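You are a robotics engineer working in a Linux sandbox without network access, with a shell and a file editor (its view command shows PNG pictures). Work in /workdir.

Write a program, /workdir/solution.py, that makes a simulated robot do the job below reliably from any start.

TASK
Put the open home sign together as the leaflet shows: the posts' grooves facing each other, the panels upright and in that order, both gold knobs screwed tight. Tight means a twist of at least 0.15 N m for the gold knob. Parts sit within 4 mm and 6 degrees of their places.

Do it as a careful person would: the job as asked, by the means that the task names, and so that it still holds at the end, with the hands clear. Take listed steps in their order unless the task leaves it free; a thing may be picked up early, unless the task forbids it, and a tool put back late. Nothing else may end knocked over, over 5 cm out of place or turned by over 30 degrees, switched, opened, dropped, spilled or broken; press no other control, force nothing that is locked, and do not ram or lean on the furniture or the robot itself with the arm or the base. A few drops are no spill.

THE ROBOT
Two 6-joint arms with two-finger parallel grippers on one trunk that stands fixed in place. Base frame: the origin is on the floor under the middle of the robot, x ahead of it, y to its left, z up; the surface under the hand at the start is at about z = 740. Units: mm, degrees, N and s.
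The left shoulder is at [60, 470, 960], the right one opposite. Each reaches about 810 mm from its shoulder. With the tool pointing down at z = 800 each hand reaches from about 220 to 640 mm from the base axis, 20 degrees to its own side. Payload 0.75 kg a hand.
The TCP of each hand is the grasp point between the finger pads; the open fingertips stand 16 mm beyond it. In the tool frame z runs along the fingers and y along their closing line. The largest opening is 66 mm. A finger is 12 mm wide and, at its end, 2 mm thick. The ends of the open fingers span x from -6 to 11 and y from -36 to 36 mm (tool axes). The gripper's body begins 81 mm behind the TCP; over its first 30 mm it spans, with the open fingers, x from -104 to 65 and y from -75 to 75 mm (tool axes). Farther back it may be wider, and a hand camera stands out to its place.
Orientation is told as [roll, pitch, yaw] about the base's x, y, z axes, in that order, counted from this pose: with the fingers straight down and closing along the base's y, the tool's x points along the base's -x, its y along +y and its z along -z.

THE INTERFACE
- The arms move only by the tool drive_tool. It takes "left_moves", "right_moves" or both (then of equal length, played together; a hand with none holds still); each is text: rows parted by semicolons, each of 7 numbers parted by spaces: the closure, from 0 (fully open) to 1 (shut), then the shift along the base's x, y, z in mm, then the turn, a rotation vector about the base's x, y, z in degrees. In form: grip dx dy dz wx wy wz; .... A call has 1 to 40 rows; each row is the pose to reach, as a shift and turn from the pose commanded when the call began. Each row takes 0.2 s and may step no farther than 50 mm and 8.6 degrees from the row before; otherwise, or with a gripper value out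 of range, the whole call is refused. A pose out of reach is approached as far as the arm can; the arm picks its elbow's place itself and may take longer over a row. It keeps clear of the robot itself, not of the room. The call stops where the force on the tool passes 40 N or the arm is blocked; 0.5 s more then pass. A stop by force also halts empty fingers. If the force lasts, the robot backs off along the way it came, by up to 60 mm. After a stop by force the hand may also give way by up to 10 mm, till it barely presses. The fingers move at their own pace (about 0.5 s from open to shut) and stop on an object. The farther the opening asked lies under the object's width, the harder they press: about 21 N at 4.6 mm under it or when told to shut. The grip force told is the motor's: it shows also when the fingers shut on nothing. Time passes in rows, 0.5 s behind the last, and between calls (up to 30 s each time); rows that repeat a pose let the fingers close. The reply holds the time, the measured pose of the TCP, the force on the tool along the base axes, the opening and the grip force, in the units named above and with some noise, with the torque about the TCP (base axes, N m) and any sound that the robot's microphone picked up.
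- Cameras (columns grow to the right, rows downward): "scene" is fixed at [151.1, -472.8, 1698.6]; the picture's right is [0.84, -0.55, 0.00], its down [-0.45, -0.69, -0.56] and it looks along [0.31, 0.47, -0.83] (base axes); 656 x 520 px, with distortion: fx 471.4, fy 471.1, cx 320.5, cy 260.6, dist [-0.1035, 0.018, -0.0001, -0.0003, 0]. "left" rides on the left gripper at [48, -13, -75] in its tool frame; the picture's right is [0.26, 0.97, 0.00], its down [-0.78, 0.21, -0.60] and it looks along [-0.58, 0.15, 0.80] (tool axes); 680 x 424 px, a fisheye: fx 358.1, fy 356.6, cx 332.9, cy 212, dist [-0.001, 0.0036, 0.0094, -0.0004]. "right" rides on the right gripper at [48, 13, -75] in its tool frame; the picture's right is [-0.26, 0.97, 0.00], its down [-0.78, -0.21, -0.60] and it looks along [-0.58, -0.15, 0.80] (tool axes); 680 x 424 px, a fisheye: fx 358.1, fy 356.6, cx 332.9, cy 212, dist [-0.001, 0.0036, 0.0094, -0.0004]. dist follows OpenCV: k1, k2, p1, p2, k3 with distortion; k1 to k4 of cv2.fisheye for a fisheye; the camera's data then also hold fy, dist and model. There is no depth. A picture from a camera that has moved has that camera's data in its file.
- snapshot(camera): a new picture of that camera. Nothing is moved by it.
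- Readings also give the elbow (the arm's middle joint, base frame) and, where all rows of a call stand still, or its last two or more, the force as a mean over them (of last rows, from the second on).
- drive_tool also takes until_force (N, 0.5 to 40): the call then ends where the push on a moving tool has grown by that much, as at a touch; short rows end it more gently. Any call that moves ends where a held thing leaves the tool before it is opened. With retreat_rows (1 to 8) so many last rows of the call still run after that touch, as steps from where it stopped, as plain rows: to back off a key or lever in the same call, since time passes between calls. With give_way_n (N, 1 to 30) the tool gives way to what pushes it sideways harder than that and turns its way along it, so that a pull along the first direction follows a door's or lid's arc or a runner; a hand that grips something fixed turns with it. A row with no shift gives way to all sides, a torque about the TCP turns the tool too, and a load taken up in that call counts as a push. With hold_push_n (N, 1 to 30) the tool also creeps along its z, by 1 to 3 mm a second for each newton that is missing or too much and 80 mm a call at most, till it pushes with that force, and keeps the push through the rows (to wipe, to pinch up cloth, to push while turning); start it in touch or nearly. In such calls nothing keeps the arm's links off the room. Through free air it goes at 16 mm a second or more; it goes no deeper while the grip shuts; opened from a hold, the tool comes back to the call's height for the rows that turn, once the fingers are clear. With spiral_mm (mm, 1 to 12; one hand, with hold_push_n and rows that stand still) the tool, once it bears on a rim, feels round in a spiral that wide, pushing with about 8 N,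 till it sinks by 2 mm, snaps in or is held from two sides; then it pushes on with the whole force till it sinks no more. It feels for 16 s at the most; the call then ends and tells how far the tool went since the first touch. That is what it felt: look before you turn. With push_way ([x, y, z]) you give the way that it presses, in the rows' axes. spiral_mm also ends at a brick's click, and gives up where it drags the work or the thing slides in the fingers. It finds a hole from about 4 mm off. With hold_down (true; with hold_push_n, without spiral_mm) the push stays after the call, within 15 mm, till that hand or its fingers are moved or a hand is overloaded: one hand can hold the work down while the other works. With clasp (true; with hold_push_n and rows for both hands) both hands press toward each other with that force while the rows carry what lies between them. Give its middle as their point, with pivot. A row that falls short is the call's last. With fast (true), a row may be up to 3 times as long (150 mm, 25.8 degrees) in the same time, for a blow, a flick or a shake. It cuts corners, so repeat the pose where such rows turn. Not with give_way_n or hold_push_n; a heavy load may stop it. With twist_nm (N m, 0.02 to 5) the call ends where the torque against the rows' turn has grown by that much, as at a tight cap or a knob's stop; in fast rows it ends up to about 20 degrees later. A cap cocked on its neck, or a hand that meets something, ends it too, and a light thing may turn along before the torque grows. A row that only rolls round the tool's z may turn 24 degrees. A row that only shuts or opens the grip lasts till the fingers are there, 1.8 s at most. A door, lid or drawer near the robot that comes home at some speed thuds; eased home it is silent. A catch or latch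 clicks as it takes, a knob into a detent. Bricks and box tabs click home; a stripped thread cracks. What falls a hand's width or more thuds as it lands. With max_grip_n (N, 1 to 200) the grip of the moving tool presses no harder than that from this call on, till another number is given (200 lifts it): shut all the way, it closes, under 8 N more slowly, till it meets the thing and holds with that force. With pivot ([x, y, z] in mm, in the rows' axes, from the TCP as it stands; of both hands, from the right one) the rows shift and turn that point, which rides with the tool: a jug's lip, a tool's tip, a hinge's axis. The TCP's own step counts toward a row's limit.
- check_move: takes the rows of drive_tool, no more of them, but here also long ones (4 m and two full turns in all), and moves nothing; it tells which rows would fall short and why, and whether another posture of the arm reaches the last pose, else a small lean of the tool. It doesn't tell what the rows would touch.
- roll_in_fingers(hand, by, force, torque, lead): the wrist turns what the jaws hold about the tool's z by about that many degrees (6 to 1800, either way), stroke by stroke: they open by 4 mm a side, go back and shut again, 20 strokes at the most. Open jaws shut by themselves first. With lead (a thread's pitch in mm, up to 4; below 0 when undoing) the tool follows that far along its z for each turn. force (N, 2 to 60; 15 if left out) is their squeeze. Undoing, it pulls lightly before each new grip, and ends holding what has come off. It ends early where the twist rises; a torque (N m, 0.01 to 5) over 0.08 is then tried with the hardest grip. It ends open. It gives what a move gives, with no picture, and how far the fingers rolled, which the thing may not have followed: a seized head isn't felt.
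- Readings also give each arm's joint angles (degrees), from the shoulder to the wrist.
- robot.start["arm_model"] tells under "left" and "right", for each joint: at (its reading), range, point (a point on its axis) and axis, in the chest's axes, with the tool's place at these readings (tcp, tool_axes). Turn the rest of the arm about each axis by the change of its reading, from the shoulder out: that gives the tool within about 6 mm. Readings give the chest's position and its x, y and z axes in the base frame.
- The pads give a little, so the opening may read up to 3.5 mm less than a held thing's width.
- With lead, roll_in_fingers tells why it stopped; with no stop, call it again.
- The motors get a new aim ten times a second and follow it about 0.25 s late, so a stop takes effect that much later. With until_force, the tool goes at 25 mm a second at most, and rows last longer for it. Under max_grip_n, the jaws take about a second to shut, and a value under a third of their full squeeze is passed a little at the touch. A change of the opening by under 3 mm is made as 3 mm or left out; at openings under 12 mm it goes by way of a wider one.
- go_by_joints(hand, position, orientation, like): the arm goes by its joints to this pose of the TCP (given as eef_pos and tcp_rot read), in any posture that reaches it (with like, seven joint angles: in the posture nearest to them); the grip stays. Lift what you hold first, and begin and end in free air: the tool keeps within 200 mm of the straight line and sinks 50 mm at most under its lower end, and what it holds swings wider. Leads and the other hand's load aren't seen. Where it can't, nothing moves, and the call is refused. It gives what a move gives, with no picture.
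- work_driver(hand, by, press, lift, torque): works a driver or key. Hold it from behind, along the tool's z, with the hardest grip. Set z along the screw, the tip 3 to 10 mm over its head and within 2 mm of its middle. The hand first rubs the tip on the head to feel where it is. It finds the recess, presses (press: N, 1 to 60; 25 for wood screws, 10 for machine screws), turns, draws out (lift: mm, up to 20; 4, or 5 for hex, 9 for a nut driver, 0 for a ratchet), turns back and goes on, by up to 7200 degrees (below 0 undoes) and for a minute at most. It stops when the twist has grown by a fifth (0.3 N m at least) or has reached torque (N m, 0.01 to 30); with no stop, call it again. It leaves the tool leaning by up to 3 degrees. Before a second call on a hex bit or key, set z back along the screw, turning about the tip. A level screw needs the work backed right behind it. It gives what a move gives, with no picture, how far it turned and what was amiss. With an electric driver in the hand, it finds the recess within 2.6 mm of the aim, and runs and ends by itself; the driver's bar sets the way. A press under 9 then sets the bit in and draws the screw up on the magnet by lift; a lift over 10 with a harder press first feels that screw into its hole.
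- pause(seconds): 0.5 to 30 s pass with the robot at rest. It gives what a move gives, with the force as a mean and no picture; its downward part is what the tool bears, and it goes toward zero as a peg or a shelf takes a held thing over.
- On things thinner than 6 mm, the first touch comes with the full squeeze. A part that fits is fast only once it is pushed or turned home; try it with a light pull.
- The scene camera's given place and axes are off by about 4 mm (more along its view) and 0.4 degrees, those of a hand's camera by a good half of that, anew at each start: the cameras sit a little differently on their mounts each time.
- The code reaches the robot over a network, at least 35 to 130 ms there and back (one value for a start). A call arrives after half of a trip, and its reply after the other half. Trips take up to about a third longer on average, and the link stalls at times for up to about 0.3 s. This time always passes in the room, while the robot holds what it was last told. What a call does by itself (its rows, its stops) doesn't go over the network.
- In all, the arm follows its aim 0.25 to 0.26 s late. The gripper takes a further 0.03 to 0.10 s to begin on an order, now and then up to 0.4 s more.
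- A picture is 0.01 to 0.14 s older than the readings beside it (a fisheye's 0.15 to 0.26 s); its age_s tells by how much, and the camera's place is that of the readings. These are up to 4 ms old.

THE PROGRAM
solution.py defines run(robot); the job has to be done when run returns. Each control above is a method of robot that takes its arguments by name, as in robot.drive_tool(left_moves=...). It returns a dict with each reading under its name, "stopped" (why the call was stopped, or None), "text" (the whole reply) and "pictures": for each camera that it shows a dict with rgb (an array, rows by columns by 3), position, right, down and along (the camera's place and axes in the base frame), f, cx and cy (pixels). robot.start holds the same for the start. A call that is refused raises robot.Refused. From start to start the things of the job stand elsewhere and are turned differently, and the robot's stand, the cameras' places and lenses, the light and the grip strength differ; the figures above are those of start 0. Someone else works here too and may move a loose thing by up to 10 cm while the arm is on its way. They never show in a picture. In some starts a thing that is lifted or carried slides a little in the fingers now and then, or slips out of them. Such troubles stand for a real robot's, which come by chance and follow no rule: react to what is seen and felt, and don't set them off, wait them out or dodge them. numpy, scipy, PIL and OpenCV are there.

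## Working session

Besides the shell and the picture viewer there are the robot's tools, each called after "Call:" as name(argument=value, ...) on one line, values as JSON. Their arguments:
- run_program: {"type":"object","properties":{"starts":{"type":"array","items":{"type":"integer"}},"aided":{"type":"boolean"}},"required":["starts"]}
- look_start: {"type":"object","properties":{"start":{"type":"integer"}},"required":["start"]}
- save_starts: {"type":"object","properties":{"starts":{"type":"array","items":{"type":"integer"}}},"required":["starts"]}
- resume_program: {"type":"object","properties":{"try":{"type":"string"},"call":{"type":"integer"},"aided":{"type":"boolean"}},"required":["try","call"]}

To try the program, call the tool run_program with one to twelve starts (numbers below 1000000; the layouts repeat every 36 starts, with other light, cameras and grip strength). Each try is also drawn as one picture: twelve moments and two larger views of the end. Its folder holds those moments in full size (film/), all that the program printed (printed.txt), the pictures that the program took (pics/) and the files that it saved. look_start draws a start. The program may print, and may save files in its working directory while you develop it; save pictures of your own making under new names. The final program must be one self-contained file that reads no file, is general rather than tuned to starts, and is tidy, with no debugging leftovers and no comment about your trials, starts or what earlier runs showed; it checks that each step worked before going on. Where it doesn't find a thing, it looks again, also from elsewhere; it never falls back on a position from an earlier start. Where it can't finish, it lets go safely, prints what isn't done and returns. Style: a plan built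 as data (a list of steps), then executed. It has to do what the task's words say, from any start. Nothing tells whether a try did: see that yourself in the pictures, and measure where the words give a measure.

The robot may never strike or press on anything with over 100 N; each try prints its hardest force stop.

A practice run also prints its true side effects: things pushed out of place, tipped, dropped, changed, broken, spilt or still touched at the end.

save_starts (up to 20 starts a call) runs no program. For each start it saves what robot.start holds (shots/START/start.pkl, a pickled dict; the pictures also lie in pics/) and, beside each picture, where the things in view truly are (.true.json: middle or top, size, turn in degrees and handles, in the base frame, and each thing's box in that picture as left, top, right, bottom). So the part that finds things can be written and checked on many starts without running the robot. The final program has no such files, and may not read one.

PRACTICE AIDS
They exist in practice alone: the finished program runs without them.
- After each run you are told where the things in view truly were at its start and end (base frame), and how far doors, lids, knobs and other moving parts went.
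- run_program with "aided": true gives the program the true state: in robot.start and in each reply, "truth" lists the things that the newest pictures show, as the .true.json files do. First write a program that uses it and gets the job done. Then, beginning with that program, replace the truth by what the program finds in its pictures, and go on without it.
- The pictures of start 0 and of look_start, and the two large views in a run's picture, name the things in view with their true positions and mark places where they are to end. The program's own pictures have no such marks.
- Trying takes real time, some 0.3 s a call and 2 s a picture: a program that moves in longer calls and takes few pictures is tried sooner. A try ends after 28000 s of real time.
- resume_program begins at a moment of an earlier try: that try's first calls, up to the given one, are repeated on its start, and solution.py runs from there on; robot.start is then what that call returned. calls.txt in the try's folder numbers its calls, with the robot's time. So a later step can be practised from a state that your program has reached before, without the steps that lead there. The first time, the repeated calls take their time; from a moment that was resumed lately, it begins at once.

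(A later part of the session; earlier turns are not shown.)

```bash
cd /workdir; cat src/g_cell.py src/h_find.py
```

```text
# ---------------------------------------------------------------- ways through free air

class Room:
    """Tells how far an arm, with what it holds, keeps from everything else."""

    def __init__(self, arm, ignore=(), opening=None, loaded=True):
        self.arm, cell = arm, arm.cell
        half = (arm.opening if opening is None else opening) / 2
        tool = [ARM_SKINS[2]] + [FINGER_SKINS[sign] + (0, sign * half, 0) for sign in (1, -1)]
        if arm.held and loaded:
            tool.append(carry(arm.held.value, SKINS[arm.held.kind]))
        self.skins = ARM_SKINS[0], ARM_SKINS[1], np.vstack(tool)
        self.obstacles = [(inverse(thing.pose), thing.hull, 25.0 * (thing.kind == "leaflet"))
                          for thing in cell.known() if thing is not arm.held and thing not in ignore]
        self.obstacles.append((np.eye(4), DECK, 8.0))
        if arm.other not in ignore:
            self.obstacles += [(inverse(pose), solid, 15.0) for q in [arm.other.q, *arm.other.reserved]
                               for _, pose, solids in arm.other.bodies(q) for solid in solids]
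        self.middles = np.array([carry(inverse(into), solid.middle) for into, solid, _ in self.obstacles])
        self.radii = np.array([solid.radius + extra for _, solid, extra in self.obstacles])
        self.floor = -np.inf if "table" in ignore else TABLE_Z

    def clearance(self, q, enough=40.0):
        least = enough
        for pose, own in zip(self.arm.links(q), self.skins):
            points = carry(pose, own)
            low, high = points.min(0), points.max(0)
            least = min(least, low[2] - self.floor)
            apart = np.linalg.norm(self.middles - np.clip(self.middles, low, high), axis=1) - self.radii
            for k in np.flatnonzero(apart < least):
                into, solid, extra = self.obstacles[k]
                least = min(least, solid.distance(carry(into, points)).min() - extra)
        return least

    def passes(self, start, end, margin):
        """Whether the way keeps the margin; next to its ends it may keep as little as these do."""
        length = np.abs(end - start) @ (550, 550, 450, 250, 250, 120)
        shares = np.linspace(0, 1, int(length / 18) + 3)[1:-1]
        first, last = self.clearance(start, margin), self.clearance(end, margin)
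        needed = np.minimum(margin, np.minimum(first + 0.1 * shares * length, last + 0.1 * (1 - shares) * length)) - 1
        return all(self.clearance(start + (end - start) * shares[k], margin) > needed[k]
                   for k in np.argsort(np.abs(shares - 0.5)))

    def retreats(self, q):
        """Postures higher up and drawn in from this one."""
        pose, out = self.arm.links(q)[2], np.array([np.cos(q[0]), np.sin(q[0]), 0])
        poses = np.array([shifted(pose, UP * up - out * back) for up, back in
                          [(50, 0), (120, 0), (120, 70), (220, 40), (200, 150), (300, 150), (20, 90), (280, 280)]])
        return [q] + [self.arm.joints(pose) for pose in poses[self.arm.reaches(poses)]]

    def route(self, goal, margin=22.0):
        """Joint readings to pass on the way to the goal, or None."""
        start, checked = self.arm.q, {}

        def passes(a, b):
            key = a.tobytes() + b.tobytes()
            if key not in checked:
                checked[key] = self.clearance(b, margin) > min(margin, self.clearance(goal)) - 1 and self.passes(a, b, margin)
            return checked[key]

        def length(way):
            return sum(size((b - a) * (5, 5, 4, 2, 2, 1)) for a, b in zip(way, way[1:]))

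        leaving, coming = self.retreats(start), self.retreats(goal)
        ways = [[start, a, b, goal] for a in leaving for b in coming]
        ways += [[start, a, np.r_[a[:5], b[5]], b, goal] for a in leaving[1:] for b in coming]
        ways += [[start, a, np.r_[b[:5], a[5]], b, goal] for a in leaving for b in coming[1:]]
        for way in sorted(ways, key=length):
            legs = [(a, b) for a, b in zip(way, way[1:]) if a is not b]
            if all(passes(a, b) for a, b in legs[:1] + legs[:0:-1]):
                return [b for _, b in legs]
        return None


# ---------------------------------------------------------------- the robot and its table

PARTS = {"leaflet": "leaflet", "stand": "stand", "block": "block", "foot": "foot", "rail": "rail",
         "first knob": "knob", "second knob": "knob", "first post": "post", "second post": "post",
         **{name: name for name in PANELS}}


class Cell:
    """The robot, the things before it, and the looking that keeps their poses up to date."""

    def __init__(self, robot):
        self.robot, self.belief, self.random = robot, Belief(), np.random.default_rng(0)
        self.arms = {side: Arm(self, side) for side in SIDES}
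        data = robot.start["pictures"]["scene"]
        self.scene = Camera(self.belief, "scene", data, None, camera_pose(data), spread((3.5, 3.5, 5), 0.42))
        self.things = {name: Thing(self.belief, name, kind) for name, kind in PARTS.items()}
        self.table, self.unseen = None, np.ones(SPOTS.shape[:2])

    def __getitem__(self, name):
        return self.things[name]

    def known(self):
        return [thing for thing in self.things.values() if thing.known]

    def missing(self):
        return [thing for thing in self.things.values() if not thing.known]

    def outlined(self):
        return [thing for thing in self.known() if thing.kind != "leaflet"]

    def family(self, thing):
        return [thing] + [other for other in self.known() if other.parent is thing]

    def bodies(self):
        bodies = [(thing, thing.pose, thing.solids) for thing in self.known()]
        bodies += [body for arm in self.arms.values() for body in arm.bodies()] + [(None, np.eye(4), [DECK])]
        return bodies + [(None, np.eye(4), [self.table])] * (self.table is not None)

    def call(self, name, **arguments):
        reply = getattr(self.robot, name)(**arguments)
        for arm in self.arms.values():
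            arm.read(reply)
        return reply

    # ------------------------------------------------------------ moving

    def go(self, arm, pose):
        """Takes the tool to a pose by a clear way; the other arm makes room if it has to."""
        goal = arm.joints(pose)
        room = Room(arm)
        way = room.route(goal) if room.clearance(goal) > 2 else None
        if way is None and not arm.other.held and not self.parked(arm.other):
            self.park(arm.other)
            return self.go(arm, pose)
        way = way or room.route(goal, 8.0)
        if way is None:
            raise Trouble(f"no clear way for the {arm}")
        arm.follow(way, 24.0 if arm.held else 36.0)

    def parked(self, arm):
        return np.abs(arm.joints(self.folded(arm)) - arm.q).max() < 10 * DEG

    def folded(self, arm, heading=60, radius=220, height=90):
        """The tool's pose by the shoulder, turned outward by so many degrees."""
        outward = about_z(heading * DEG * np.sign(arm.link.shoulder[1]))
        return frame(arm.link.shoulder + outward @ (radius, 0, height), outward @ TOOL_DOWN)

    def park(self, arm, pose=None):
        goal = arm.joints(self.folded(arm) if pose is None else pose)
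        if np.abs(goal - arm.q).max() > 10 * DEG:
            room = Room(arm)
            way = room.route(goal) or room.route(goal, 5.0)
            if way is None:
                raise Trouble(f"no clear way back for the {arm}")
            arm.follow(way)

    def open_wide(self, arm):
        """Opens empty fingers, where there is room, so that they hide less."""
        if not arm.held and arm.closure > 0.05 and Room(arm, opening=FULL_OPENING).clearance(arm.q) > 3:
            arm.grip(FULL_OPENING)

    # ------------------------------------------------------------ looking

    def snapshot(self, camera):
        self.call("pause", seconds=0.5)
        return Picture(camera, self.robot.snapshot(camera=camera.name)["pictures"][camera.name]["rgb"])

    def fit(self, picture, things):
        """Takes in a picture. Gives the things that it confirms, and those that aren't near their believed place."""
        belief, astray, tried = self.belief, [], []
        start, prior = belief.values(), belief.cov
        while things:
            posterior, matches = match(belief, picture, things, self.bodies, self.random)
            shown = [thing for thing in things if matches[thing].points >= 8]
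            doubtful = [thing for thing in shown if matches[thing].share < 0.85 and not thing.seated and thing not in tried]
            tried += doubtful
            jolted = self.jolted(picture, posterior, {thing: matches[thing] for thing in doubtful})
            misfits = [thing for thing in shown if matches[thing].share < 0.45]
            if not jolted and not misfits:
                belief.cov = posterior
                return [thing for thing in shown if matches[thing].share > 0.6], astray
            belief.restore(start)
            belief.cov = prior
            for thing, value in jolted.items():
                thing.value = value
                thing.jolt()
            start = belief.values()
            if not jolted:
                astray, things = astray + misfits, [thing for thing in things if thing not in misfits]
        return [], astray

    def jolted(self, picture, cov, matches):
        """New values for those of the things that suit the picture clearly better after a jolt."""
        belief, values, found = self.belief, self.belief.values(), {}
        for thing, before in matches.items():
            if thing.parent not in found:
                belief.cov = cov.copy()
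                thing.jolt()
                after = match(belief, picture, self.family(thing), self.bodies, self.random)[1][thing]
                gain = (after.share - before.share) * min(after.points, before.points)
                if after.share > max(0.7, before.share + 0.1) and gain > 6:
                    found[thing] = thing.value
                    note("jolted", thing, before, after, gap(values[belief.nodes.index(thing)], thing.value) / spread(1, 1))
                belief.restore(values)
        return found

    def look(self, camera):
        """Takes a picture, looks in it for what was moved or is missing, and gives the things it confirms."""
        picture = self.snapshot(camera)
        if camera is self.scene:
            find_table(self, picture)
        seen, astray = self.fit(picture, self.outlined())
        if seen or camera is self.scene:
            for thing in self.things.values():
                if thing.known and thing.kind == "knob" and self.inside_another(thing):
                    self.forget(thing)
                if thing.parent is None and (thing in astray or not thing.known) and find(self, picture, thing):
                    seen += self.family(thing)
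            if self.missing():
                self.unseen *= np.where(hidden(camera, self.bodies()), 1.0, 0.1)
        for thing in seen * (camera is not self.scene):
            thing.checked = thing.known
            if thing.kind == "post":
                read_faces(self, picture, thing)
        return seen

    def inside_another(self, thing):
        return thing.parent is None and any(other.hull.distance(carry(inverse(other.pose), thing.place + 6 * UP)) < 3
                                            for other in self.outlined() if other is not thing and other.parent is None)

    def forget(self, thing):
        note("FORGET", thing)
        for member in self.family(thing):
            member.known = member.checked = False
        self.unseen[:] = 1.0

    def viewpoints(self, arm, focus, about=None, farthest=420):
        """Tool poses in reach from which the hand's camera looks at the focus, past the fingers, along about a bearing."""
        count, mount = 700, arm.camera.value
        bearings = self.random.uniform(*((0, 2 * np.pi) if about is None else (about - 1, about + 1)), count)
        dips = self.random.uniform(15, 80 if about is None else 50, count) * DEG
        distances, aims = self.random.uniform(150, farthest, count), self.random.uniform(36, 56, count) * DEG
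        poses = []
        for bearing, dip, distance, aim in zip(bearings, dips, distances, aims):
            sight = about_z(bearing) @ about_y(dip)[:, 0]
            axes = about_z(bearing) @ about_y(dip + aim - np.pi / 2) @ TOOL_DOWN
            poses.append(frame(focus - sight * distance - axes @ mount[:3, 3], axes))
        poses = np.array(poses)
        poses = poses[arm.reaches(poses, 20) & (np.linalg.norm((poses[:, :3, 3] - arm.link.shoulder)[:, :2], axis=1) > 230)]
        return poses if len(poses) > 8 or farthest > 700 else self.viewpoints(arm, focus, about, farthest + 100)

    def take_view(self, arm, focus, wanted, margin=30.0, bearing=None):
        """Looks at the focus from where a picture will tell most about the wanted quantities."""
        room, here, things = Room(arm), arm.q, self.outlined()
        cov = self.belief.cov.copy()
        self.belief.fade(arm.part, 0.0, arm.PLAY)
        root, self.belief.cov = self.belief.root(), cov
        wanted, views = wanted @ root, []
        for pose in self.viewpoints(arm, focus, bearing):
            q = arm.joints(pose)
            if len(views) < 30 and room.clearance(q, margin + 1) > margin:
                arm.q = q
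                outline = Outline(arm.camera, things, self.bodies())
                information = np.eye(root.shape[1]) + (outline.information(root) if len(outline.own) > 5 else 0)
                arm.q = here
                doubt = np.sqrt(np.trace(wanted @ np.linalg.solve(information, wanted.T)))
                views.append((doubt * (1 + 0.03 * np.abs(q - here).sum()), q))
        for _, q in sorted(views, key=lambda view: view[0])[:5]:
            way = room.route(q)
            if way:
                arm.follow(way)
                self.open_wide(arm)
                return self.look(arm.camera)
        return []

    def doubt(self, wanted):
        return np.sqrt(np.einsum("ij,jk,ik->i", wanted, self.belief.cov, wanted).max())


# ---------------------------------------------------------------- finding things

GRID = 4.0
GRID_ORIGIN = np.array([100.0, -760.0])
GRID_POINTS = GRID_ORIGIN + np.moveaxis(np.mgrid[:230, :380], 0, -1) * GRID
SPOTS = np.insert(GRID_POINTS[30:160:5, 40:-39:5], 2, TABLE_Z + 15, 2)


def hidden(camera, bodies):
    """For each spot on the table, whether a knob there would be too far off, or even partly out of sight."""
    rays, distance = unit(SPOTS - camera.place), np.linalg.norm(SPOTS - camera.place, axis=2)
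    covered = cast(camera.place, rays.reshape(-1, 3), bodies)[0].reshape(distance.shape) < distance
    far = (distance > 420) & (camera.parent is not None)
    return ndimage.maximum_filter(covered | far | ~camera.inside(camera.project(SPOTS), 5), 3)


class Plan:
    """A picture as seen from above, level by level, without what known bodies cover."""

    def __init__(self, picture, bodies):
        self.picture, self.levels, camera = picture, {}, picture.camera
        self.free = np.ones(picture.rgb.shape[:2], np.float32)
        eye = inverse(camera.pose)
        for _, pose, solids in bodies:
            for solid in solids:
                points = carry(pose, solid.points)
                points = ((points[:, None] + points[None]) / 2).reshape(-1, 3) if len(points) < 20 else points
                points = points[carry(eye, points)[:, 2] > 8]
                if solid.paint != TABLE and len(points) > 2:
                    spots = np.clip(camera.project(points), -2000, 2000).astype(np.int32)
                    cv2.fillConvexPoly(self.free, cv2.convexHull(spots), 0.0)

    def layer(self, paint, height):
        """For each cell at this height: the chance of the paint less one half, 0 where nothing is seen."""
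        if height not in self.levels:
            points = np.dstack([GRID_POINTS, np.full(GRID_POINTS.shape[:2], TABLE_Z + height)])
            spots = self.picture.camera.project(points)
            ahead = carry(inverse(self.picture.camera.pose), points)[..., 2] > 30
            self.levels[height] = spots, sample(self.free, spots) * ahead
        spots, free = self.levels[height]
        return (sample(self.picture.chance(paint), spots) - 0.5) * free


def patch(length, width, step=8.0):
    xs, ys = (np.linspace(-side / 2, side / 2, int(side / step) + 1) * (side > step) for side in (length, width))
    return np.array(list(itertools.product(xs, ys)))


def border(length, width, step=8.0):
    points = patch(length, width, step)
    return points[(np.abs(points) > np.array([length, width]) / 2 - 0.1).any(1)]


def pattern(cell, thing):
    """Marks (paint, heights, points, weight) that tell the thing from above; a mark fits at any of its heights."""
    if thing.kind == "leaflet":
        half, slope = LEAFLET_WIDTH / 2, LEAFLET_LEAN / LEAFLET_HEIGHT
        marks = [(TABLE, [0], patch(LEAFLET_WIDTH, 0) - (0, 10), 1.5)]
        for z in (8, 45, 90, 170):
            marks.append((WHITE, [z], patch(LEAFLET_WIDTH - 20, 0) + (0, z * slope), 0.4))
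            marks.append((WHITE, [z], np.array([(x, z * slope) for x in (8 - half, half - 8)]), 0.15))
            marks.append((WHITE, [z], np.array([(x, z * slope) for x in (-12 - half, half + 12)]), -0.15))
        return marks
    length, width, height = np.ptp(thing.solids[0].points, axis=0)
    paint, top = thing.solids[0].paint, round(height)
    face = patch(length - 10, width - 10, min(8, width / 5))
    marks = [(paint, [top], face, 0.6), (GLARING.get(paint, paint), [top], face, 0.4),
             (TABLE, [0, top], border(length + 16, width + 16), 1.0)]
    if thing.kind == "foot":
        marks.append((GOLD, [top], np.vstack([border(27, 27, 6) + (x, 0) for x in (-SOCKET_X, SOCKET_X)]), 0.5))
    for part in cell.family(thing)[1:]:
        length, _, height = np.ptp(part.hull.points, axis=0)
        points = carry(part.value, np.c_[patch(length - 14, 0), patch(length - 14, 0)[:, 0] * 0])[:, :2]
        shares = (0.5, 0.8) if part.kind == "post" else (0.75,)
        marks += [(part.solids[0].paint, [round(part.value[2, 3] + height * share)], points, 0.25) for share in shares]
    return marks


def candidates(plan, marks, turns, allowed):
    """The poses on the table that suit the marks best, with their scores between -1 and 1."""
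    layers = [np.max([plan.layer(paint, height) for height in heights], 0).astype(np.float32)
              for paint, heights, _, _ in marks]
    best, best_yaw = np.full(allowed.shape, -1.0), np.zeros(allowed.shape)
    for yaw in turns:
        score = 0
        for layer, (_, _, points, weight) in zip(layers, marks):
            cells = np.round(points @ about_z(yaw)[:2, :2].T / GRID).astype(int)
            reach = np.abs(cells).max()
            kernel = np.zeros((2 * reach + 1, 2 * reach + 1), np.float32)
            np.add.at(kernel, tuple((cells + reach).T), weight / len(cells))
            score = score + cv2.filter2D(layer, -1, kernel, borderType=cv2.BORDER_CONSTANT)
        score = np.where(allowed, 2 * score / sum(abs(mark[3]) for mark in marks), -1)
        best_yaw[score > best], best = yaw, np.maximum(best, score)
    peaks = np.argwhere((best == ndimage.maximum_filter(best, 9)) & (best > 0))
    found = [(best[i, j], flat(*GRID_POINTS[i, j], TABLE_Z, best_yaw[i, j])) for i, j in peaks]
    return sorted(found, key=lambda candidate: -candidate[0])[:3]


def find_table(cell, picture):
    """Takes the table's top as the convex hull of what the scene camera shows of it."""
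    top = ndimage.binary_opening(Plan(picture, []).layer(TABLE, 0) > 0, iterations=3)
    labels, count = ndimage.label(top)
    areas = ndimage.sum(top, labels, np.arange(1, count + 1))
    if count and areas.max() > 3000:
        points = GRID_POINTS[np.isin(labels, 1 + np.flatnonzero(areas > 600))]
        if cell.table is not None:
            points = np.vstack([points, cell.table.points[:, :2]])
        corners = cv2.approxPolyDP(cv2.convexHull(points.astype(np.float32)), 4.0, True)[:, 0]
        cell.table = Solid([(x, y, z) for x, y in corners for z in (TABLE_Z - 400, TABLE_Z - 0.1)], TABLE, False)


def on_table(cell, points):
    """How far inside the table's edge these places lie."""
    return -cell.table.distance(np.concatenate([points[..., :2], points[..., :1] * 0 + TABLE_Z - 200], -1))


def stock(cell, holder):
    """Puts into the belief what the block or the stand holds at the start."""
    if holder.kind == "block":
        load = [(name, frame((0, y, BLOCK_FLOOR))) for name, y in
                (("first post", -BLOCK_HOLE_Y), ("second post", BLOCK_HOLE_Y))]
    else:
        load = [(name, frame((0, y, SLOT_FLOOR))) for name, (_, _, y) in PANELS.items() if holder.kind == "stand"]
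    for name, pose in load:
        cell[name].put(holder, pose, spread((1.5 if holder.kind == "stand" else 0.4, 0.4, 0.3), 0.5))
        cell[name].known = True


def find(cell, picture, thing):
    """Looks for a thing that stands on the table: all over it, or near where it was if it was known."""
    if cell.table is None or thing.kind in ("post", *PANELS):
        return False
    belief, known, family = cell.belief, thing.known, cell.family(thing)
    allowed = (on_table(cell, GRID_POINTS) > -60) & (floor_space(cell, family) > (8 if thing.kind == "knob" else -1))
    turns = np.arange(0, 2 * np.pi if thing.kind in ("stand", "leaflet") else np.pi, 4 * DEG) - np.pi
    if known:
        allowed &= np.linalg.norm(GRID_POINTS - thing.place[:2], axis=2) < 150
        turns = yaw_of(thing.pose) + np.arange(-88, 89, 4) * DEG
    else:
        stock(cell, thing)
        family = cell.family(thing)
    plan = Plan(picture, [body for body in cell.bodies() if body[0] not in family])
    start, cov = belief.values(), belief.cov.copy()
    for score, pose in candidates(plan, pattern(cell, thing), [0.0] if thing.kind == "knob" else turns, allowed):
        if score > (0.14 if thing.kind == "stand" else 0.45 if thing.kind in ("rail", "knob") and not known else 0.3):
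            thing.known = True
            thing.put(None, pose, spread((6, 6, 0.1), (0.05, 0.05, 0 if thing.kind == "knob" else 3)))
            seen = family if thing.kind == "leaflet" else cell.fit(picture, family)[0]
            if thing in seen and (score > 0.3 or 2 * len(seen) > len(family)):
                note("found", thing, score, known)
                return True
            belief.restore(start)
            belief.cov = cov.copy()
    for member in family:
        member.known = known
    return False


def read_faces(cell, picture, post):
    """Of the faces that may have the post's groove, drops those that look plain, or keeps the one with its shadow."""
    camera = picture.camera
    stripes = [[(POST_WIDTH / 2, y, z) for z in range(40, 150, 5)] for y in (-6.7, -1.5, 0, 1.5, 6.7)]
    for face in post.faces:
        pose = post.pose @ frame(axes=about_z(face))
        ahead, aside, _ = carry(inverse(pose), camera.place)
        if len(post.faces) == 1 or abs(aside) > 2 * (ahead - POST_WIDTH / 2):
            continue
        points = carry(pose, stripes)
        spots, distance = camera.project(points), np.linalg.norm(points - camera.place, axis=2)
        depth = cast(camera.place, unit(points - camera.place).reshape(-1, 3), cell.bodies())[0]
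        clear = ((np.abs(depth.reshape(distance.shape) - distance) < 1) & camera.inside(spots, 5)).all(0)
        clear &= np.linalg.norm(spots[0] - spots[-1], axis=1) > 8
        if clear.sum() >= 6:
            light = np.log(sample(picture.contrast, spots[:, clear])[..., 0] + 1)
            shade = np.median(light[[0, -1]].min(0) - light[1:-1], 1).max()
            post.faces = [face] if shade > 0.2 else [other for other in post.faces if other != face or shade > 0.05]
```

```bash
cd /workdir; cat src/i_plan.py src/z_main.py
```

```text
# ---------------------------------------------------------------- choosing grasps

Move = namedtuple("Move", "cost arm grasp goal final")
Handling = namedtuple("Handling", "width opening")

# Width between the fingers, and their opening on the way in and out.
HANDLING = {"post": Handling(POST_WIDTH, 46.0), "rail": Handling(RAIL_SIZE[1], 52.0),
            "knob": Handling(2 * KNOB_RADIUS, 50.0), **{name: Handling(PANEL_THICKNESS, 30.0) for name in PANELS}}
POST_TOP = SOCKET_FLOOR + POST_HEIGHT
SEAT_HEIGHTS = {"post": SOCKET_FLOOR, "white panel": 24.0, "blue panel": 56.0, "red panel": 124.0,
                "rail": POST_TOP, "knob": POST_TOP + RAIL_SIZE[2]}
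SEATED = spread((0.4, 0.4, 0.2), (0.25, 0.25, 0.8))
RELAY_COST = {"post": 4.0, "knob": 2.0, "rail": 4.0}
KNOB_GRIP_HEIGHT = 10.5
# A panel in the stand, and a knob on its stud, bear being held at this slant.
LEAN = 5.5 * DEG
SIGN = slab(*RAIL_SIZE[:2], POST_TOP + RAIL_SIZE[2] + KNOB_HEIGHT, WHITE)


def mouth_height(kind, holder):
    """The z at which a part's underside meets what it goes into, or the table."""
    if holder and holder.kind == "foot" and kind != "post":
        return TABLE_Z + SOCKET_FLOOR + (POST_HEIGHT if kind in PANELS else STUD_TOP)
    return TABLE_Z + (holder.hull.points[:, 2].max() if holder else 0)


def clear_height(kind, holder):
    """The z at which a part's underside is safely over its holder."""
    among_studs = holder and holder.kind == "foot" and kind in PANELS
    return mouth_height(kind, holder) + (28 if among_studs else 14 if holder else 25)


def seat(kind, end=0, quarters=0):
    """A part's pose in the foot's frame; end is -1 or 1 for the posts and knobs, whose x then points inward."""
    return flat(end * SOCKET_X, 0, SEAT_HEIGHTS[kind], (quarters + 2 * (end > 0)) * np.pi / 2)


def hand_skin(opening):
    return np.vstack([ARM_SKINS[2]] + [FINGER_SKINS[sign] + (0, sign * opening / 2, 0) for sign in (1, -1)])


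def shortfall(kind, grasp):
    """How far above its seat a panel has to be let go so that the hand stays off the posts."""
    points = carry(seat(kind) @ grasp, hand_skin(HANDLING[kind].opening))
    near = points[(np.abs(np.abs(points[:, 0]) - SOCKET_X) < POST_WIDTH / 2 + 9) & (np.abs(points[:, 1]) < 19)]
    return max(0.0, SOCKET_FLOOR + STUD_TOP + 7 - near[:, 2].min()) if len(near) else 0.0


def grasp_choices(kind):
    """Tool poses in a part's frame, and what each costs."""
    tilts, offsets, yaws, pad = (-30, -20, -10, 0, 10, 20, 30, 40), (0,), (0, 180), PAD
    if kind == "post":
        height, yaws = 122.0, (0, 90, 180, 270)
    elif kind == "knob":
        height, yaws, tilts, pad = KNOB_GRIP_HEIGHT, range(0, 360, 20), (0, 15, 30, 40, 46, 52), PAD * UP
    elif kind == "rail":
        height, offsets = 10.0, (-50, -30, -15, 0, 15, 30, 50)
    else:
        height, offsets = PANELS[kind][1] - 9.0, (-40, -25, -12, 0, 12, 25, 40)
    poses, costs = [], []
    for tilt, offset, yaw in itertools.product(tilts, offsets, yaws):
        pose = frame((offset, 0, height), about_z(yaw * DEG) @ about_y(-tilt * DEG) @ TOOL_DOWN) @ frame(-(PAD if tilt else pad))
        poses.append(raised(pose, max(0, 1.5 - carry(pose, FINGER_ENDS)[:, 2].min())))
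        cost = 0.4 * (tilt / 20) ** 2 + (offset / (20 if kind == "rail" else 45)) ** 2 + 0.4 * (kind == "post" and yaw % 180 != 0)
        costs.append(cost + (0.04 * shortfall(kind, poses[-1]) if kind in PANELS else 0))
    return np.array(poses), np.array(costs)


GRASPS = {kind: grasp_choices(kind) for kind in HANDLING}


def strain(arm, tools, rise, spare):
    """Cost of working at these tool poses and at rise mm above them; infinite out of reach."""
    cost = 0
    for poses in (tools, raised(tools, rise)):
        span = arm.link.span(arm.unbent(poses))
        left = arm.STRETCH - span
        left[left > spare] = arm.spare(poses[left > spare])
        effort = np.square(np.maximum(span - 555, 0) / 40) + np.square(np.maximum(14 - left, 0) / 9)
        cost = np.maximum(cost, np.where(left > spare, effort, np.inf))
    return cost


def leaning(arm, poses, angle):
    """The poses, leant towards the arm's shoulder."""
    inward = unit((arm.link.shoulder - poses[..., :3, 3]) * (1, 1, 0))
    leant = np.array(poses)
    axes = leant[..., :3, :3]
    axes[:] = turn(np.cross(UP, inward).reshape(-1, 3) * angle).reshape(axes.shape) @ axes
    return leant


def eased(arm, pose, grasp):
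    """The pose, leant just so far that the grasp comes within the arm's reach, and by LEAN at most."""
    beyond = arm.link.span(arm.unbent(pose @ grasp)) - arm.STRETCH + 6
    return leaning(arm, pose, np.clip(beyond / arm.link.hand, 0, LEAN))


def holds(cell, kind, poses, rise, spare=0.0, may_lean=False):
    """Cost of holding a part at these poses: the two last axes are for the arm and the grasp."""
    grasps, own_cost = GRASPS[kind]
    costs = [strain(arm, poses[..., None, :, :] @ grasps, rise, spare) for arm in cell.arms.values()]
    if may_lean:
        costs = [np.minimum(cost, strain(arm, leaning(arm, poses, LEAN)[..., None, :, :] @ grasps, rise, spare) + 3)
                 for cost, arm in zip(costs, cell.arms.values())]
    return np.stack(costs, -2) + own_cost / 2


def room_at(cell, arm, thing, holder, gone=()):
    """The room for a hand that takes the thing from this holder, or puts it there."""
    near = cell.family(holder) if holder is cell["foot"] and thing.kind != "post" else [holder]
    return Room(arm, (thing, *near, *gone, arm.other, "table"), HANDLING[thing.kind].opening, loaded=False)


def crowding(room, tool):
    clearance = room.clearance(room.arm.joints(tool), 20)
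    low = carry(tool, ARM_SKINS[2])[:, 2].min() - TABLE_Z
    return np.inf if min(clearance, low) < 4 else (20 - clearance) / 10


def takes(cell, thing, gone=()):
    """Cost of taking the thing from where it is, for each arm and grasp, once some others are gone."""
    pose = thing.pose
    cost = holds(cell, thing.kind, pose, clear_height(thing.kind, thing.parent) - pose[2, 3], -3.0, thing.parent is cell["stand"])
    if thing.kind in PANELS and thing.parent is cell["foot"]:
        cost[:, [shortfall(thing.kind, grasp) > 0 for grasp in GRASPS[thing.kind][0]]] = np.inf
    for arm, costs in zip(cell.arms.values(), cost):
        room = room_at(cell, arm, thing, thing.parent, gone)
        for k in np.flatnonzero(np.isfinite(costs)):
            costs[k] += crowding(room, pose @ GRASPS[thing.kind][0][k])
    return cost


def puts(cell, kind, poses, spare=0.0):
    """Cost of fitting a part at these seats; a knob needs the tool upright."""
    cost = holds(cell, kind, poses, clear_height(kind, cell["foot"]) - TABLE_Z - SEAT_HEIGHTS[kind], spare, kind == "knob")
    return np.where(GRASPS[kind][0][:, 2, 2] < -0.999, cost, np.inf) if kind == "knob" else cost


def least(cost):
    return cost.min((-2, -1))


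class Errand:
    """The ways of bringing a part to one of its seats: at once, or by way of stops where it is taken anew."""

    def __init__(self, cell, thing, seats, course=()):
        self.cell, self.thing = cell, thing
        station = poses_of(course[-1]) if len(course) else cell["foot"].pose
        self.goals = station @ np.array(seats)
        self.take, self.put = takes(cell, thing), puts(cell, thing.kind, self.goals)
        self.direct = least(self.take + self.put.min(0) + cramped(cell, thing, thing.pose[None], station)[0])
        for tight in (False, True):
            self.stops = rests(cell, thing, course, tight)
            stop = holds(cell, thing.kind, self.stops, 32.0, 9.0) + cramped(cell, thing, self.stops, station)
            onward = self.put.min(0)
            for _ in range(3):
                self.via = stop + least(stop + onward)[:, None, None] + RELAY_COST.get(thing.kind, 0)
                onward = np.minimum(onward, self.via.min(0, initial=np.inf))
            self.relayed = least(self.take + self.via.min(0, initial=np.inf))
            self.cost = min(self.direct, self.relayed)
            if np.isfinite(self.cost):
                break

    def first_move(self, direct=True):
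        cell, thing, poses = self.cell, self.thing, np.vstack([self.goals, self.stops])
        cost = self.take + np.vstack([self.put + (0 if direct else np.inf), self.via])
        arms, best = list(cell.arms.values()), None
        rooms = {(arm, final): room_at(cell, arm, thing, cell["foot"] if final or thing.kind == "post" else None)
                 for arm in arms for final in (False, True)}
        for g, a, k in zip(*np.unravel_index(np.argsort(cost, axis=None)[:400], cost.shape)):
            if cost[g, a, k] < (best.cost if best else np.inf):
                grasp, final = GRASPS[thing.kind][0][k], g < len(self.goals)
                total = cost[g, a, k] + crowding(rooms[arms[a], final], poses[g] @ grasp)
                if total < (best.cost if best else np.inf):
                    best = Move(total, arms[a], grasp, poses[g], final)
        if best is None:
            raise Trouble(f"no grasp brings the {thing} to its place")
        return best


def loose(cell, kind):
    return [thing for thing in cell.things.values() if thing.kind == kind and not thing.seated]


def free_ends(cell, kind):
    taken = [np.sign(thing.value[0, 3]) for thing in cell.family(cell["foot"]) if thing.kind == kind and thing.seated]
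    return [end for end in (-1, 1) if end not in taken]


def knob_errands(cell, course=()):
    """An errand for each loose knob, with the studs shared out so that it costs least."""
    knobs = loose(cell, "knob")
    choices = [[Errand(cell, knob, [seat("knob", end)], course) for knob, end in zip(knobs, ends)]
               for ends in itertools.permutations(free_ends(cell, "knob"))]
    return min(choices, key=lambda errands: sum(min(errand.cost, 50) for errand in errands))


def rail_errand(cell):
    return Errand(cell, cell["rail"], [seat("rail", 0, quarters) for quarters in (0, 2)])


def post_orders(cell, take_costs, ends, feet, spare):
    """For each post and free socket to begin with: the cost of standing all the posts, that post and that end."""
    put = {end: [puts(cell, "post", feet @ seat("post", end, quarters), spare) for quarters in range(4)] for end in ends}

    def cost(post, end, free):
        take = take_costs[post]
        relays = [least(take + stop) + least(stop + put[end][0]) for other in free for stop in put[other]]
        return np.minimum(least(take + put[end][0]), np.min(relays, 0) + RELAY_COST["post"])

    return [(cost(post, end, ends) + sum(cost(other, -end, [-end]) for other in take_costs if other is not post), post, end)
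            for post in take_costs for end in ends]


def panel_work(cell, take_costs, feet, spare):
    """The cost of sliding in all the panels, for either way that they may face."""
    return np.array([sum(least(take_costs[name] + puts(cell, name, feet @ seat(name, 0, quarters), spare)) for name in PANELS)
                     for quarters in (0, 2)])


# ---------------------------------------------------------------- where to build, and how to get the foot there

def skyline(cell, ignore, more=()):
    """For each cell of the grid, the z of the top of what stands there; 0 for the bare table."""
    tops = np.zeros(GRID_POINTS.shape[:2], np.float32)
    shapes = [carry(thing.pose, thing.hull.points) for thing in cell.known()
              if thing not in ignore and not isinstance(thing.parent, Arm)]
    for points in sorted([*shapes, *more], key=lambda points: points[:, 2].max()):
        corners = np.round((points[:, 1::-1] - GRID_ORIGIN[::-1]) / GRID).astype(np.int32)
        cv2.fillConvexPoly(tops, cv2.convexHull(corners), points[:, 2].max())
    return tops


def floor_space(cell, ignore):
    """For each cell of the grid, the distance to the nearest thing on the table."""
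    return (ndimage.distance_transform_edt(skyline(cell, ignore) == 0) * GRID).astype(np.float32)


def cramped(cell, thing, poses, station):
    """For a knob or the rail at these poses, by grasp: infinite where a sign at the station leaves the hand no room."""
    if thing.kind not in ("knob", "rail"):
        return np.zeros((len(poses), 1, 1))
    sign = [carry(station, solid.points) for solid in (SIGN, HULLS["foot"])]
    tops = ndimage.grey_dilation(skyline(cell, [thing], sign), 5)
    hand = hand_skin(HANDLING[thing.kind].opening)
    hand = np.vstack([hand, hand - 45 * UP])
    hand = hand[np.unique(np.round(hand / 16), axis=0, return_index=True)[1]]
    hands = np.array([carry(grasp, hand) for grasp in GRASPS[thing.kind][0]])
    blocked = [(at_places(tops, points[..., :2]) > points[..., 2] - 6).any(1) for points in (carry(pose, hands) for pose in poses)]
    return np.where(np.reshape(blocked, (len(poses), 1, len(hands))), np.inf, 0.0)


def at_places(field, places):
    return sample(field, (places[..., ::-1] - GRID_ORIGIN[::-1]) / GRID)


def poses_of(states):
    """Poses on the table from rows of x, y and yaw."""
    poses = np.tile(np.eye(4), states.shape[:-1] + (1, 1))
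    poses[..., :2, 3], poses[..., 2, 3] = states[..., :2], TABLE_Z
    poses[..., 0, 0] = poses[..., 1, 1] = np.cos(states[..., 2])
    poses[..., 1, 0], poses[..., 0, 1] = np.sin(states[..., 2]), -np.sin(states[..., 2])
    return poses


def spread_out(states, points):
    """Where the points of a flat shape lie for each state."""
    places = states[..., None, 0] + 1j * states[..., None, 1] + np.exp(1j * states[..., None, 2]) * (points @ (1, 1j))
    return np.stack([places.real, places.imag], -1)


def free_places(cell, thing, turns, tight=False):
    """Poses on the table where the thing has room; with tight, also those between the arms where it has little."""
    ys = [*range(-420, -200, 30), *range(-180, 181, 15 if tight else 30), *range(210, 421, 30)]
    states = np.array(list(itertools.product(range(250, 620, 15 if tight else 30), ys, turns)))
    rim = spread_out(states, border(*np.maximum(np.ptp(thing.hull.points, axis=0)[:2], 13), 12.0))
    room = np.where(tight & (np.abs(states[:, 1]) < 200), 14, 32)
    free = (at_places(floor_space(cell, [thing]), rim).min(1) > room) & (on_table(cell, rim).min(1) > room - 7)
    return poses_of(states[free])


def rests(cell, thing, course, tight):
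    """Where the thing may wait for a new grasp: a post in a socket, others on the table, off the foot's course."""
    foot = cell["foot"]
    if thing.kind in ("post", *PANELS):
        taken = [np.sign(other.value[0, 3]) for other in cell.family(foot)[1:] if other is not thing]
        return np.reshape([foot.pose @ seat("post", end, quarters) for end in (-1, 1) for quarters in range(4)
                           if end not in taken and thing.kind == "post"], (-1, 4, 4))
    poses = free_places(cell, thing, np.arange(8) * np.pi / 8 if thing.kind == "rail" else [0.0], tight)
    for state in course:
        poses = poses[foot.hull.distance(carry(inverse(poses_of(state)), poses[:, :3, 3] + 5 * UP)) > 60]
    return poses


Tow = namedtuple("Tow", "arm end states")


class Siting:
    """Finds a place for the foot from which the arms can do everything, and the tows that lead there.

    The foot is towed by shut fingertips in a socket. It follows like a trailer.
    """

    CELL = np.array([16.0, 16.0, 7.5 * DEG])
    CORNER = np.array([240.0, -320.0, 0.0])
    SHAPE = (22, 41, 24)
    RIM = border(*FOOT_SIZE[:2], 24.0)
    TRAILER, STEP = 250.0, 12.0

    def __init__(self, cell):
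        self.cell, self.foot = cell, cell["foot"]
        self.knobs = [thing for thing in cell.known() if thing.kind == "knob"]
        self.space = floor_space(cell, [self.foot] + [knob for knob in self.knobs if takes(cell, knob).min() < np.inf])
        self.edge = on_table(cell, GRID_POINTS).astype(np.float32)
        gone = [self.foot, *cell.family(cell["block"])[1:], *cell.family(cell["stand"])[1:]]
        self.take = {thing: takes(cell, thing, () if thing.parent else gone) for thing in cell.known() if thing.kind in HANDLING}
        states = self.CORNER + np.moveaxis(np.indices(self.SHAPE), 0, -1) * self.CELL
        cost = self.work(states.reshape(-1, 3), 8.0).reshape(self.SHAPE)
        worst = ndimage.maximum_filter(cost, 3, mode=("nearest", "nearest", "wrap"))
        self.costs = (cost + np.minimum(worst, cost + 5)) / 2

    def state(self):
        return np.r_[self.foot.place[:2], yaw_of(self.foot.pose)]

    def work(self, states, spare):
        """What it costs to build the sign with the foot in these states."""
        cell, rim = self.cell, spread_out(states, self.RIM)
        overhang = np.maximum(-at_places(self.edge, rim).min(1), 0)
        ends = spread_out(states, np.array([(-SOCKET_X, 0), (SOCKET_X, 0)]))
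        fit = at_places(self.space, rim).min(1) > 2 * spare - 4
        fit &= (at_places(self.edge, ends).min(1) > 16 + spare) & (at_places(self.edge, states[:, :2]) > 26 + spare / 2)
        reach = [np.linalg.norm(ends - arm.link.shoulder[:2], axis=2) for arm in cell.arms.values()]
        fit &= np.minimum(*reach).max(1) < 600
        feet = poses_of(states[fit])
        posts = {thing: take for thing, take in self.take.items() if thing.kind == "post"}
        cost = np.min([order[0] for order in post_orders(cell, posts, (-1, 1), feet, spare)], 0)
        cost += panel_work(cell, {name: self.take[cell[name]] for name in PANELS}, feet, spare).min(0)
        studs = [puts(cell, "knob", feet @ seat("knob", end), spare) for end in (-1, 1)]
        cost += np.min([sum(np.minimum(least(self.take[knob] + put), least(put) + RELAY_COST["knob"])
                            for knob, put in zip(knobs, studs)) for knobs in (self.knobs, self.knobs[::-1])], 0)
        rail, put = self.take[cell["rail"]], np.minimum(*[puts(cell, "rail", feet @ seat("rail", 0, k), spare) for k in (0, 2)])
        cost += np.minimum(least(rail + put), rail.min() + least(put) + RELAY_COST["rail"] + 3)
        costs = np.full(len(states), np.inf)
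        costs[fit] = cost + 0.1 * overhang[fit]
        return costs

    def index(self, states):
        cells = np.round((states - self.CORNER) / self.CELL).astype(int)
        return np.ravel_multi_index(np.moveaxis(cells, -1, 0), self.SHAPE, mode=("clip", "clip", "wrap"))

    def crossed(self, states):
        """For each knob, whether the foot would come too near it."""
        to = np.array([knob.place[:2] @ (1, 1j) for knob in self.knobs]) - (states[..., :2] @ (1, 1j))[..., None]
        to = to * np.exp(-1j * states[..., 2:])
        return np.hypot(np.maximum(np.abs(to.real) - FOOT_SIZE[0] / 2, 0), np.maximum(np.abs(to.imag) - FOOT_SIZE[1] / 2, 0)) < 30

    def rays(self, states, steps=22):
        """The states along straight tows from each state, by either socket, in every direction."""
        ends, ways = np.array([-1, 1])[:, None], np.exp(2j * np.pi * np.arange(24) / 24)
        axis = (np.exp(1j * states[:, 2])[:, None, None] * ends) * np.ones(24)
        pin = (states[:, :2] @ (1, 1j))[:, None, None] + axis * SOCKET_X
        out, pins, steady = [], [], (axis * ways.conj()).real > -0.6
        for _ in range(steps):
            wheel, pin = pin - axis * self.TRAILER, pin + ways * self.STEP
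            axis = (pin - wheel) / np.abs(pin - wheel)
            middle = pin - axis * SOCKET_X
            out.append(np.stack([middle.real, middle.imag, np.angle(axis * ends)], -1))
            pins.append(np.stack([pin.real, pin.imag], -1))
        return np.stack(out, 3), np.stack(pins, 3), steady

    def tows(self, grain=1.7, width=150):
        """Best first: the cost of towing and building, and the tows. Where there are none, it searches more finely."""
        arms, start = list(self.cell.arms.values()), self.state()
        posts = np.array([thing.place[:2] for thing in self.take if thing.kind == "post"])
        rim = spread_out(start, self.RIM)
        room = min(6.0, at_places(self.space, rim).min() - 1)
        good = self.costs < self.costs.min() + 3
        farness = ndimage.distance_transform_edt(~np.tile(good, 3), (16, 16, 25))[..., self.SHAPE[2]:2 * self.SHAPE[2]]
        beam, results, visited = [(0.0, start, np.zeros(len(self.knobs), bool), [])], [], []
        for count in range(1, 10):
            paid, states, cleared, paths = zip(*beam)
            rays, pins, steady = self.rays(np.array(states))
            rim = spread_out(rays, self.RIM)
            space = at_places(self.space, rim).min(-1)
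            edge = np.minimum(at_places(self.edge, pins), at_places(self.edge, rays[..., :2]) - 20)
            free = steady[..., None] & (space > room) & (edge > 8)
            free &= np.linalg.norm(pins[..., None, :] - posts, axis=-1).min(-1) > 80
            crossed = np.logical_or.accumulate(self.crossed(rays), 3) | np.array(cleared)[:, None, None, None]
            cost = np.array(paid)[:, None, None, None] + np.cumsum(
                0.06 + 0.01 * np.maximum(28 - space, 0) + 0.06 * np.maximum(14 - space, 0) + 0.02 * np.maximum(22 - edge, 0), 3)
            cost = cost + RELAY_COST["knob"] * (crossed.sum(-1) - np.sum(cleared, 1)[:, None, None, None])
            by_arm = []
            for arm in arms:
                distance = np.linalg.norm(pins - arm.link.shoulder[:2], axis=-1)
                far = np.maximum.accumulate(np.where(free & (distance < 690), np.square(np.maximum(distance - 580, 0) / 40), np.inf), 3)
                by_arm.append(cost + far + 1.0)
            cost, which, cells = np.min(by_arm, 0), np.argmin(by_arm, 0), self.index(rays)
            cost[..., 0] = np.inf

            def entry(k):
                b, e, _, n = k = np.unravel_index(k, cost.shape)
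                tow = Tow(arms[which[k]], 2 * e - 1, np.vstack([states[b], rays[k[:3]][:n + 1]]))
                return cost[k], rays[k], crossed[k], paths[b] + [tow]

            total = (cost + self.costs.flat[cells]).ravel()
            results += [(total[k], entry(k)[3]) for k in np.argsort(total)[:12] if np.isfinite(total[k])]
            order = np.argsort((cost + 0.02 * farness.flat[cells]).ravel())[:np.isfinite(cost).sum()]
            coarse = np.round(rays.reshape(-1, 3)[order] / (self.CELL * grain)) @ (1e6, 1e3, 1)
            cells, firsts = np.unique(coarse, return_index=True)
            firsts = np.sort(firsts[~np.isin(cells, visited)])[:width]
            beam, visited = [entry(k) for k in order[firsts]], np.r_[visited, coarse[firsts]]
            if not beam or (results and count >= 4):
                break
        return sorted(results, key=lambda result: result[0]) if results or grain < 1 else self.tows(0.5, 400)


def note(*a):
    pass


# ---------------------------------------------------------------- the plan

# A step with parts is repeated till that many of that kind sit in the sign; the others are done once.
Step = namedtuple("Step", "words action arguments kind count", defaults=((), None, 1))

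PLAN = [
    Step("find the parts", survey),
    Step("find the posts' grooves", find_grooves),
    Step("set the foot within reach", site_foot),
    Step("lay the rail and the knobs ready", lay_ready),
    Step("stand the first post in the foot", add_post, (), "post", 1),
    Step("stand the second post in the foot", add_post, (), "post", 2),
    Step("lay ready what the posts were in the way of", lay_ready),
    Step("slide in the white panel", add_panel, ["white panel"], "white panel"),
    Step("slide in the blue panel", add_panel, ["blue panel"], "blue panel"),
    Step("slide in the red panel", add_panel, ["red panel"], "red panel"),
    Step("lay the rail on the posts", add_rail, (), "rail"),
    Step("screw the first knob tight", add_knob, (), "knob", 1),
    Step("screw the second knob tight", add_knob, (), "knob", 2),
    Step("check that all sits in its place", check_sign),
    Step("take the hands clear", fold_arms),
]


def perform(cell, step):
    """Does one step, recovering from a few mishaps. True once it is done."""
    mishaps, upset = 0, False
    for _ in range(14):
        try:
            if upset or (cell.table and any(thing.kind in HANDLING for thing in cell.missing())):
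                recover(cell)
            upset = False
            step.action(cell, *step.arguments)
            if step.kind is None or sum(thing.seated for thing in cell.known() if thing.kind == step.kind) >= step.count:
                return True
        except Exception as trouble:
            note("TROUBLE", trouble)
            print(f"Trouble while trying to {step.words}: {trouble}")
            mishaps, upset = mishaps + 1, True
            if mishaps > 4:
                break
    return False


def give_up(cell):
    """Leaves things safe: a held part goes back, or else on the table, and the arms fold."""
    for action, *arguments in [(empty_hands, put_back), (empty_hands, set_aside), (fold_arms,)]:
        try:
            action(cell, *arguments)
        except Exception as trouble:
            print(f"Trouble while letting go: {trouble}")


def run(robot):
    cell = Cell(robot)
    for done, step in enumerate(PLAN):
        if not perform(cell, step):
            give_up(cell)
            print("Not done: " + "; ".join(step.words for step in PLAN[done:]))
            return
    print("The sign is put together.")
```

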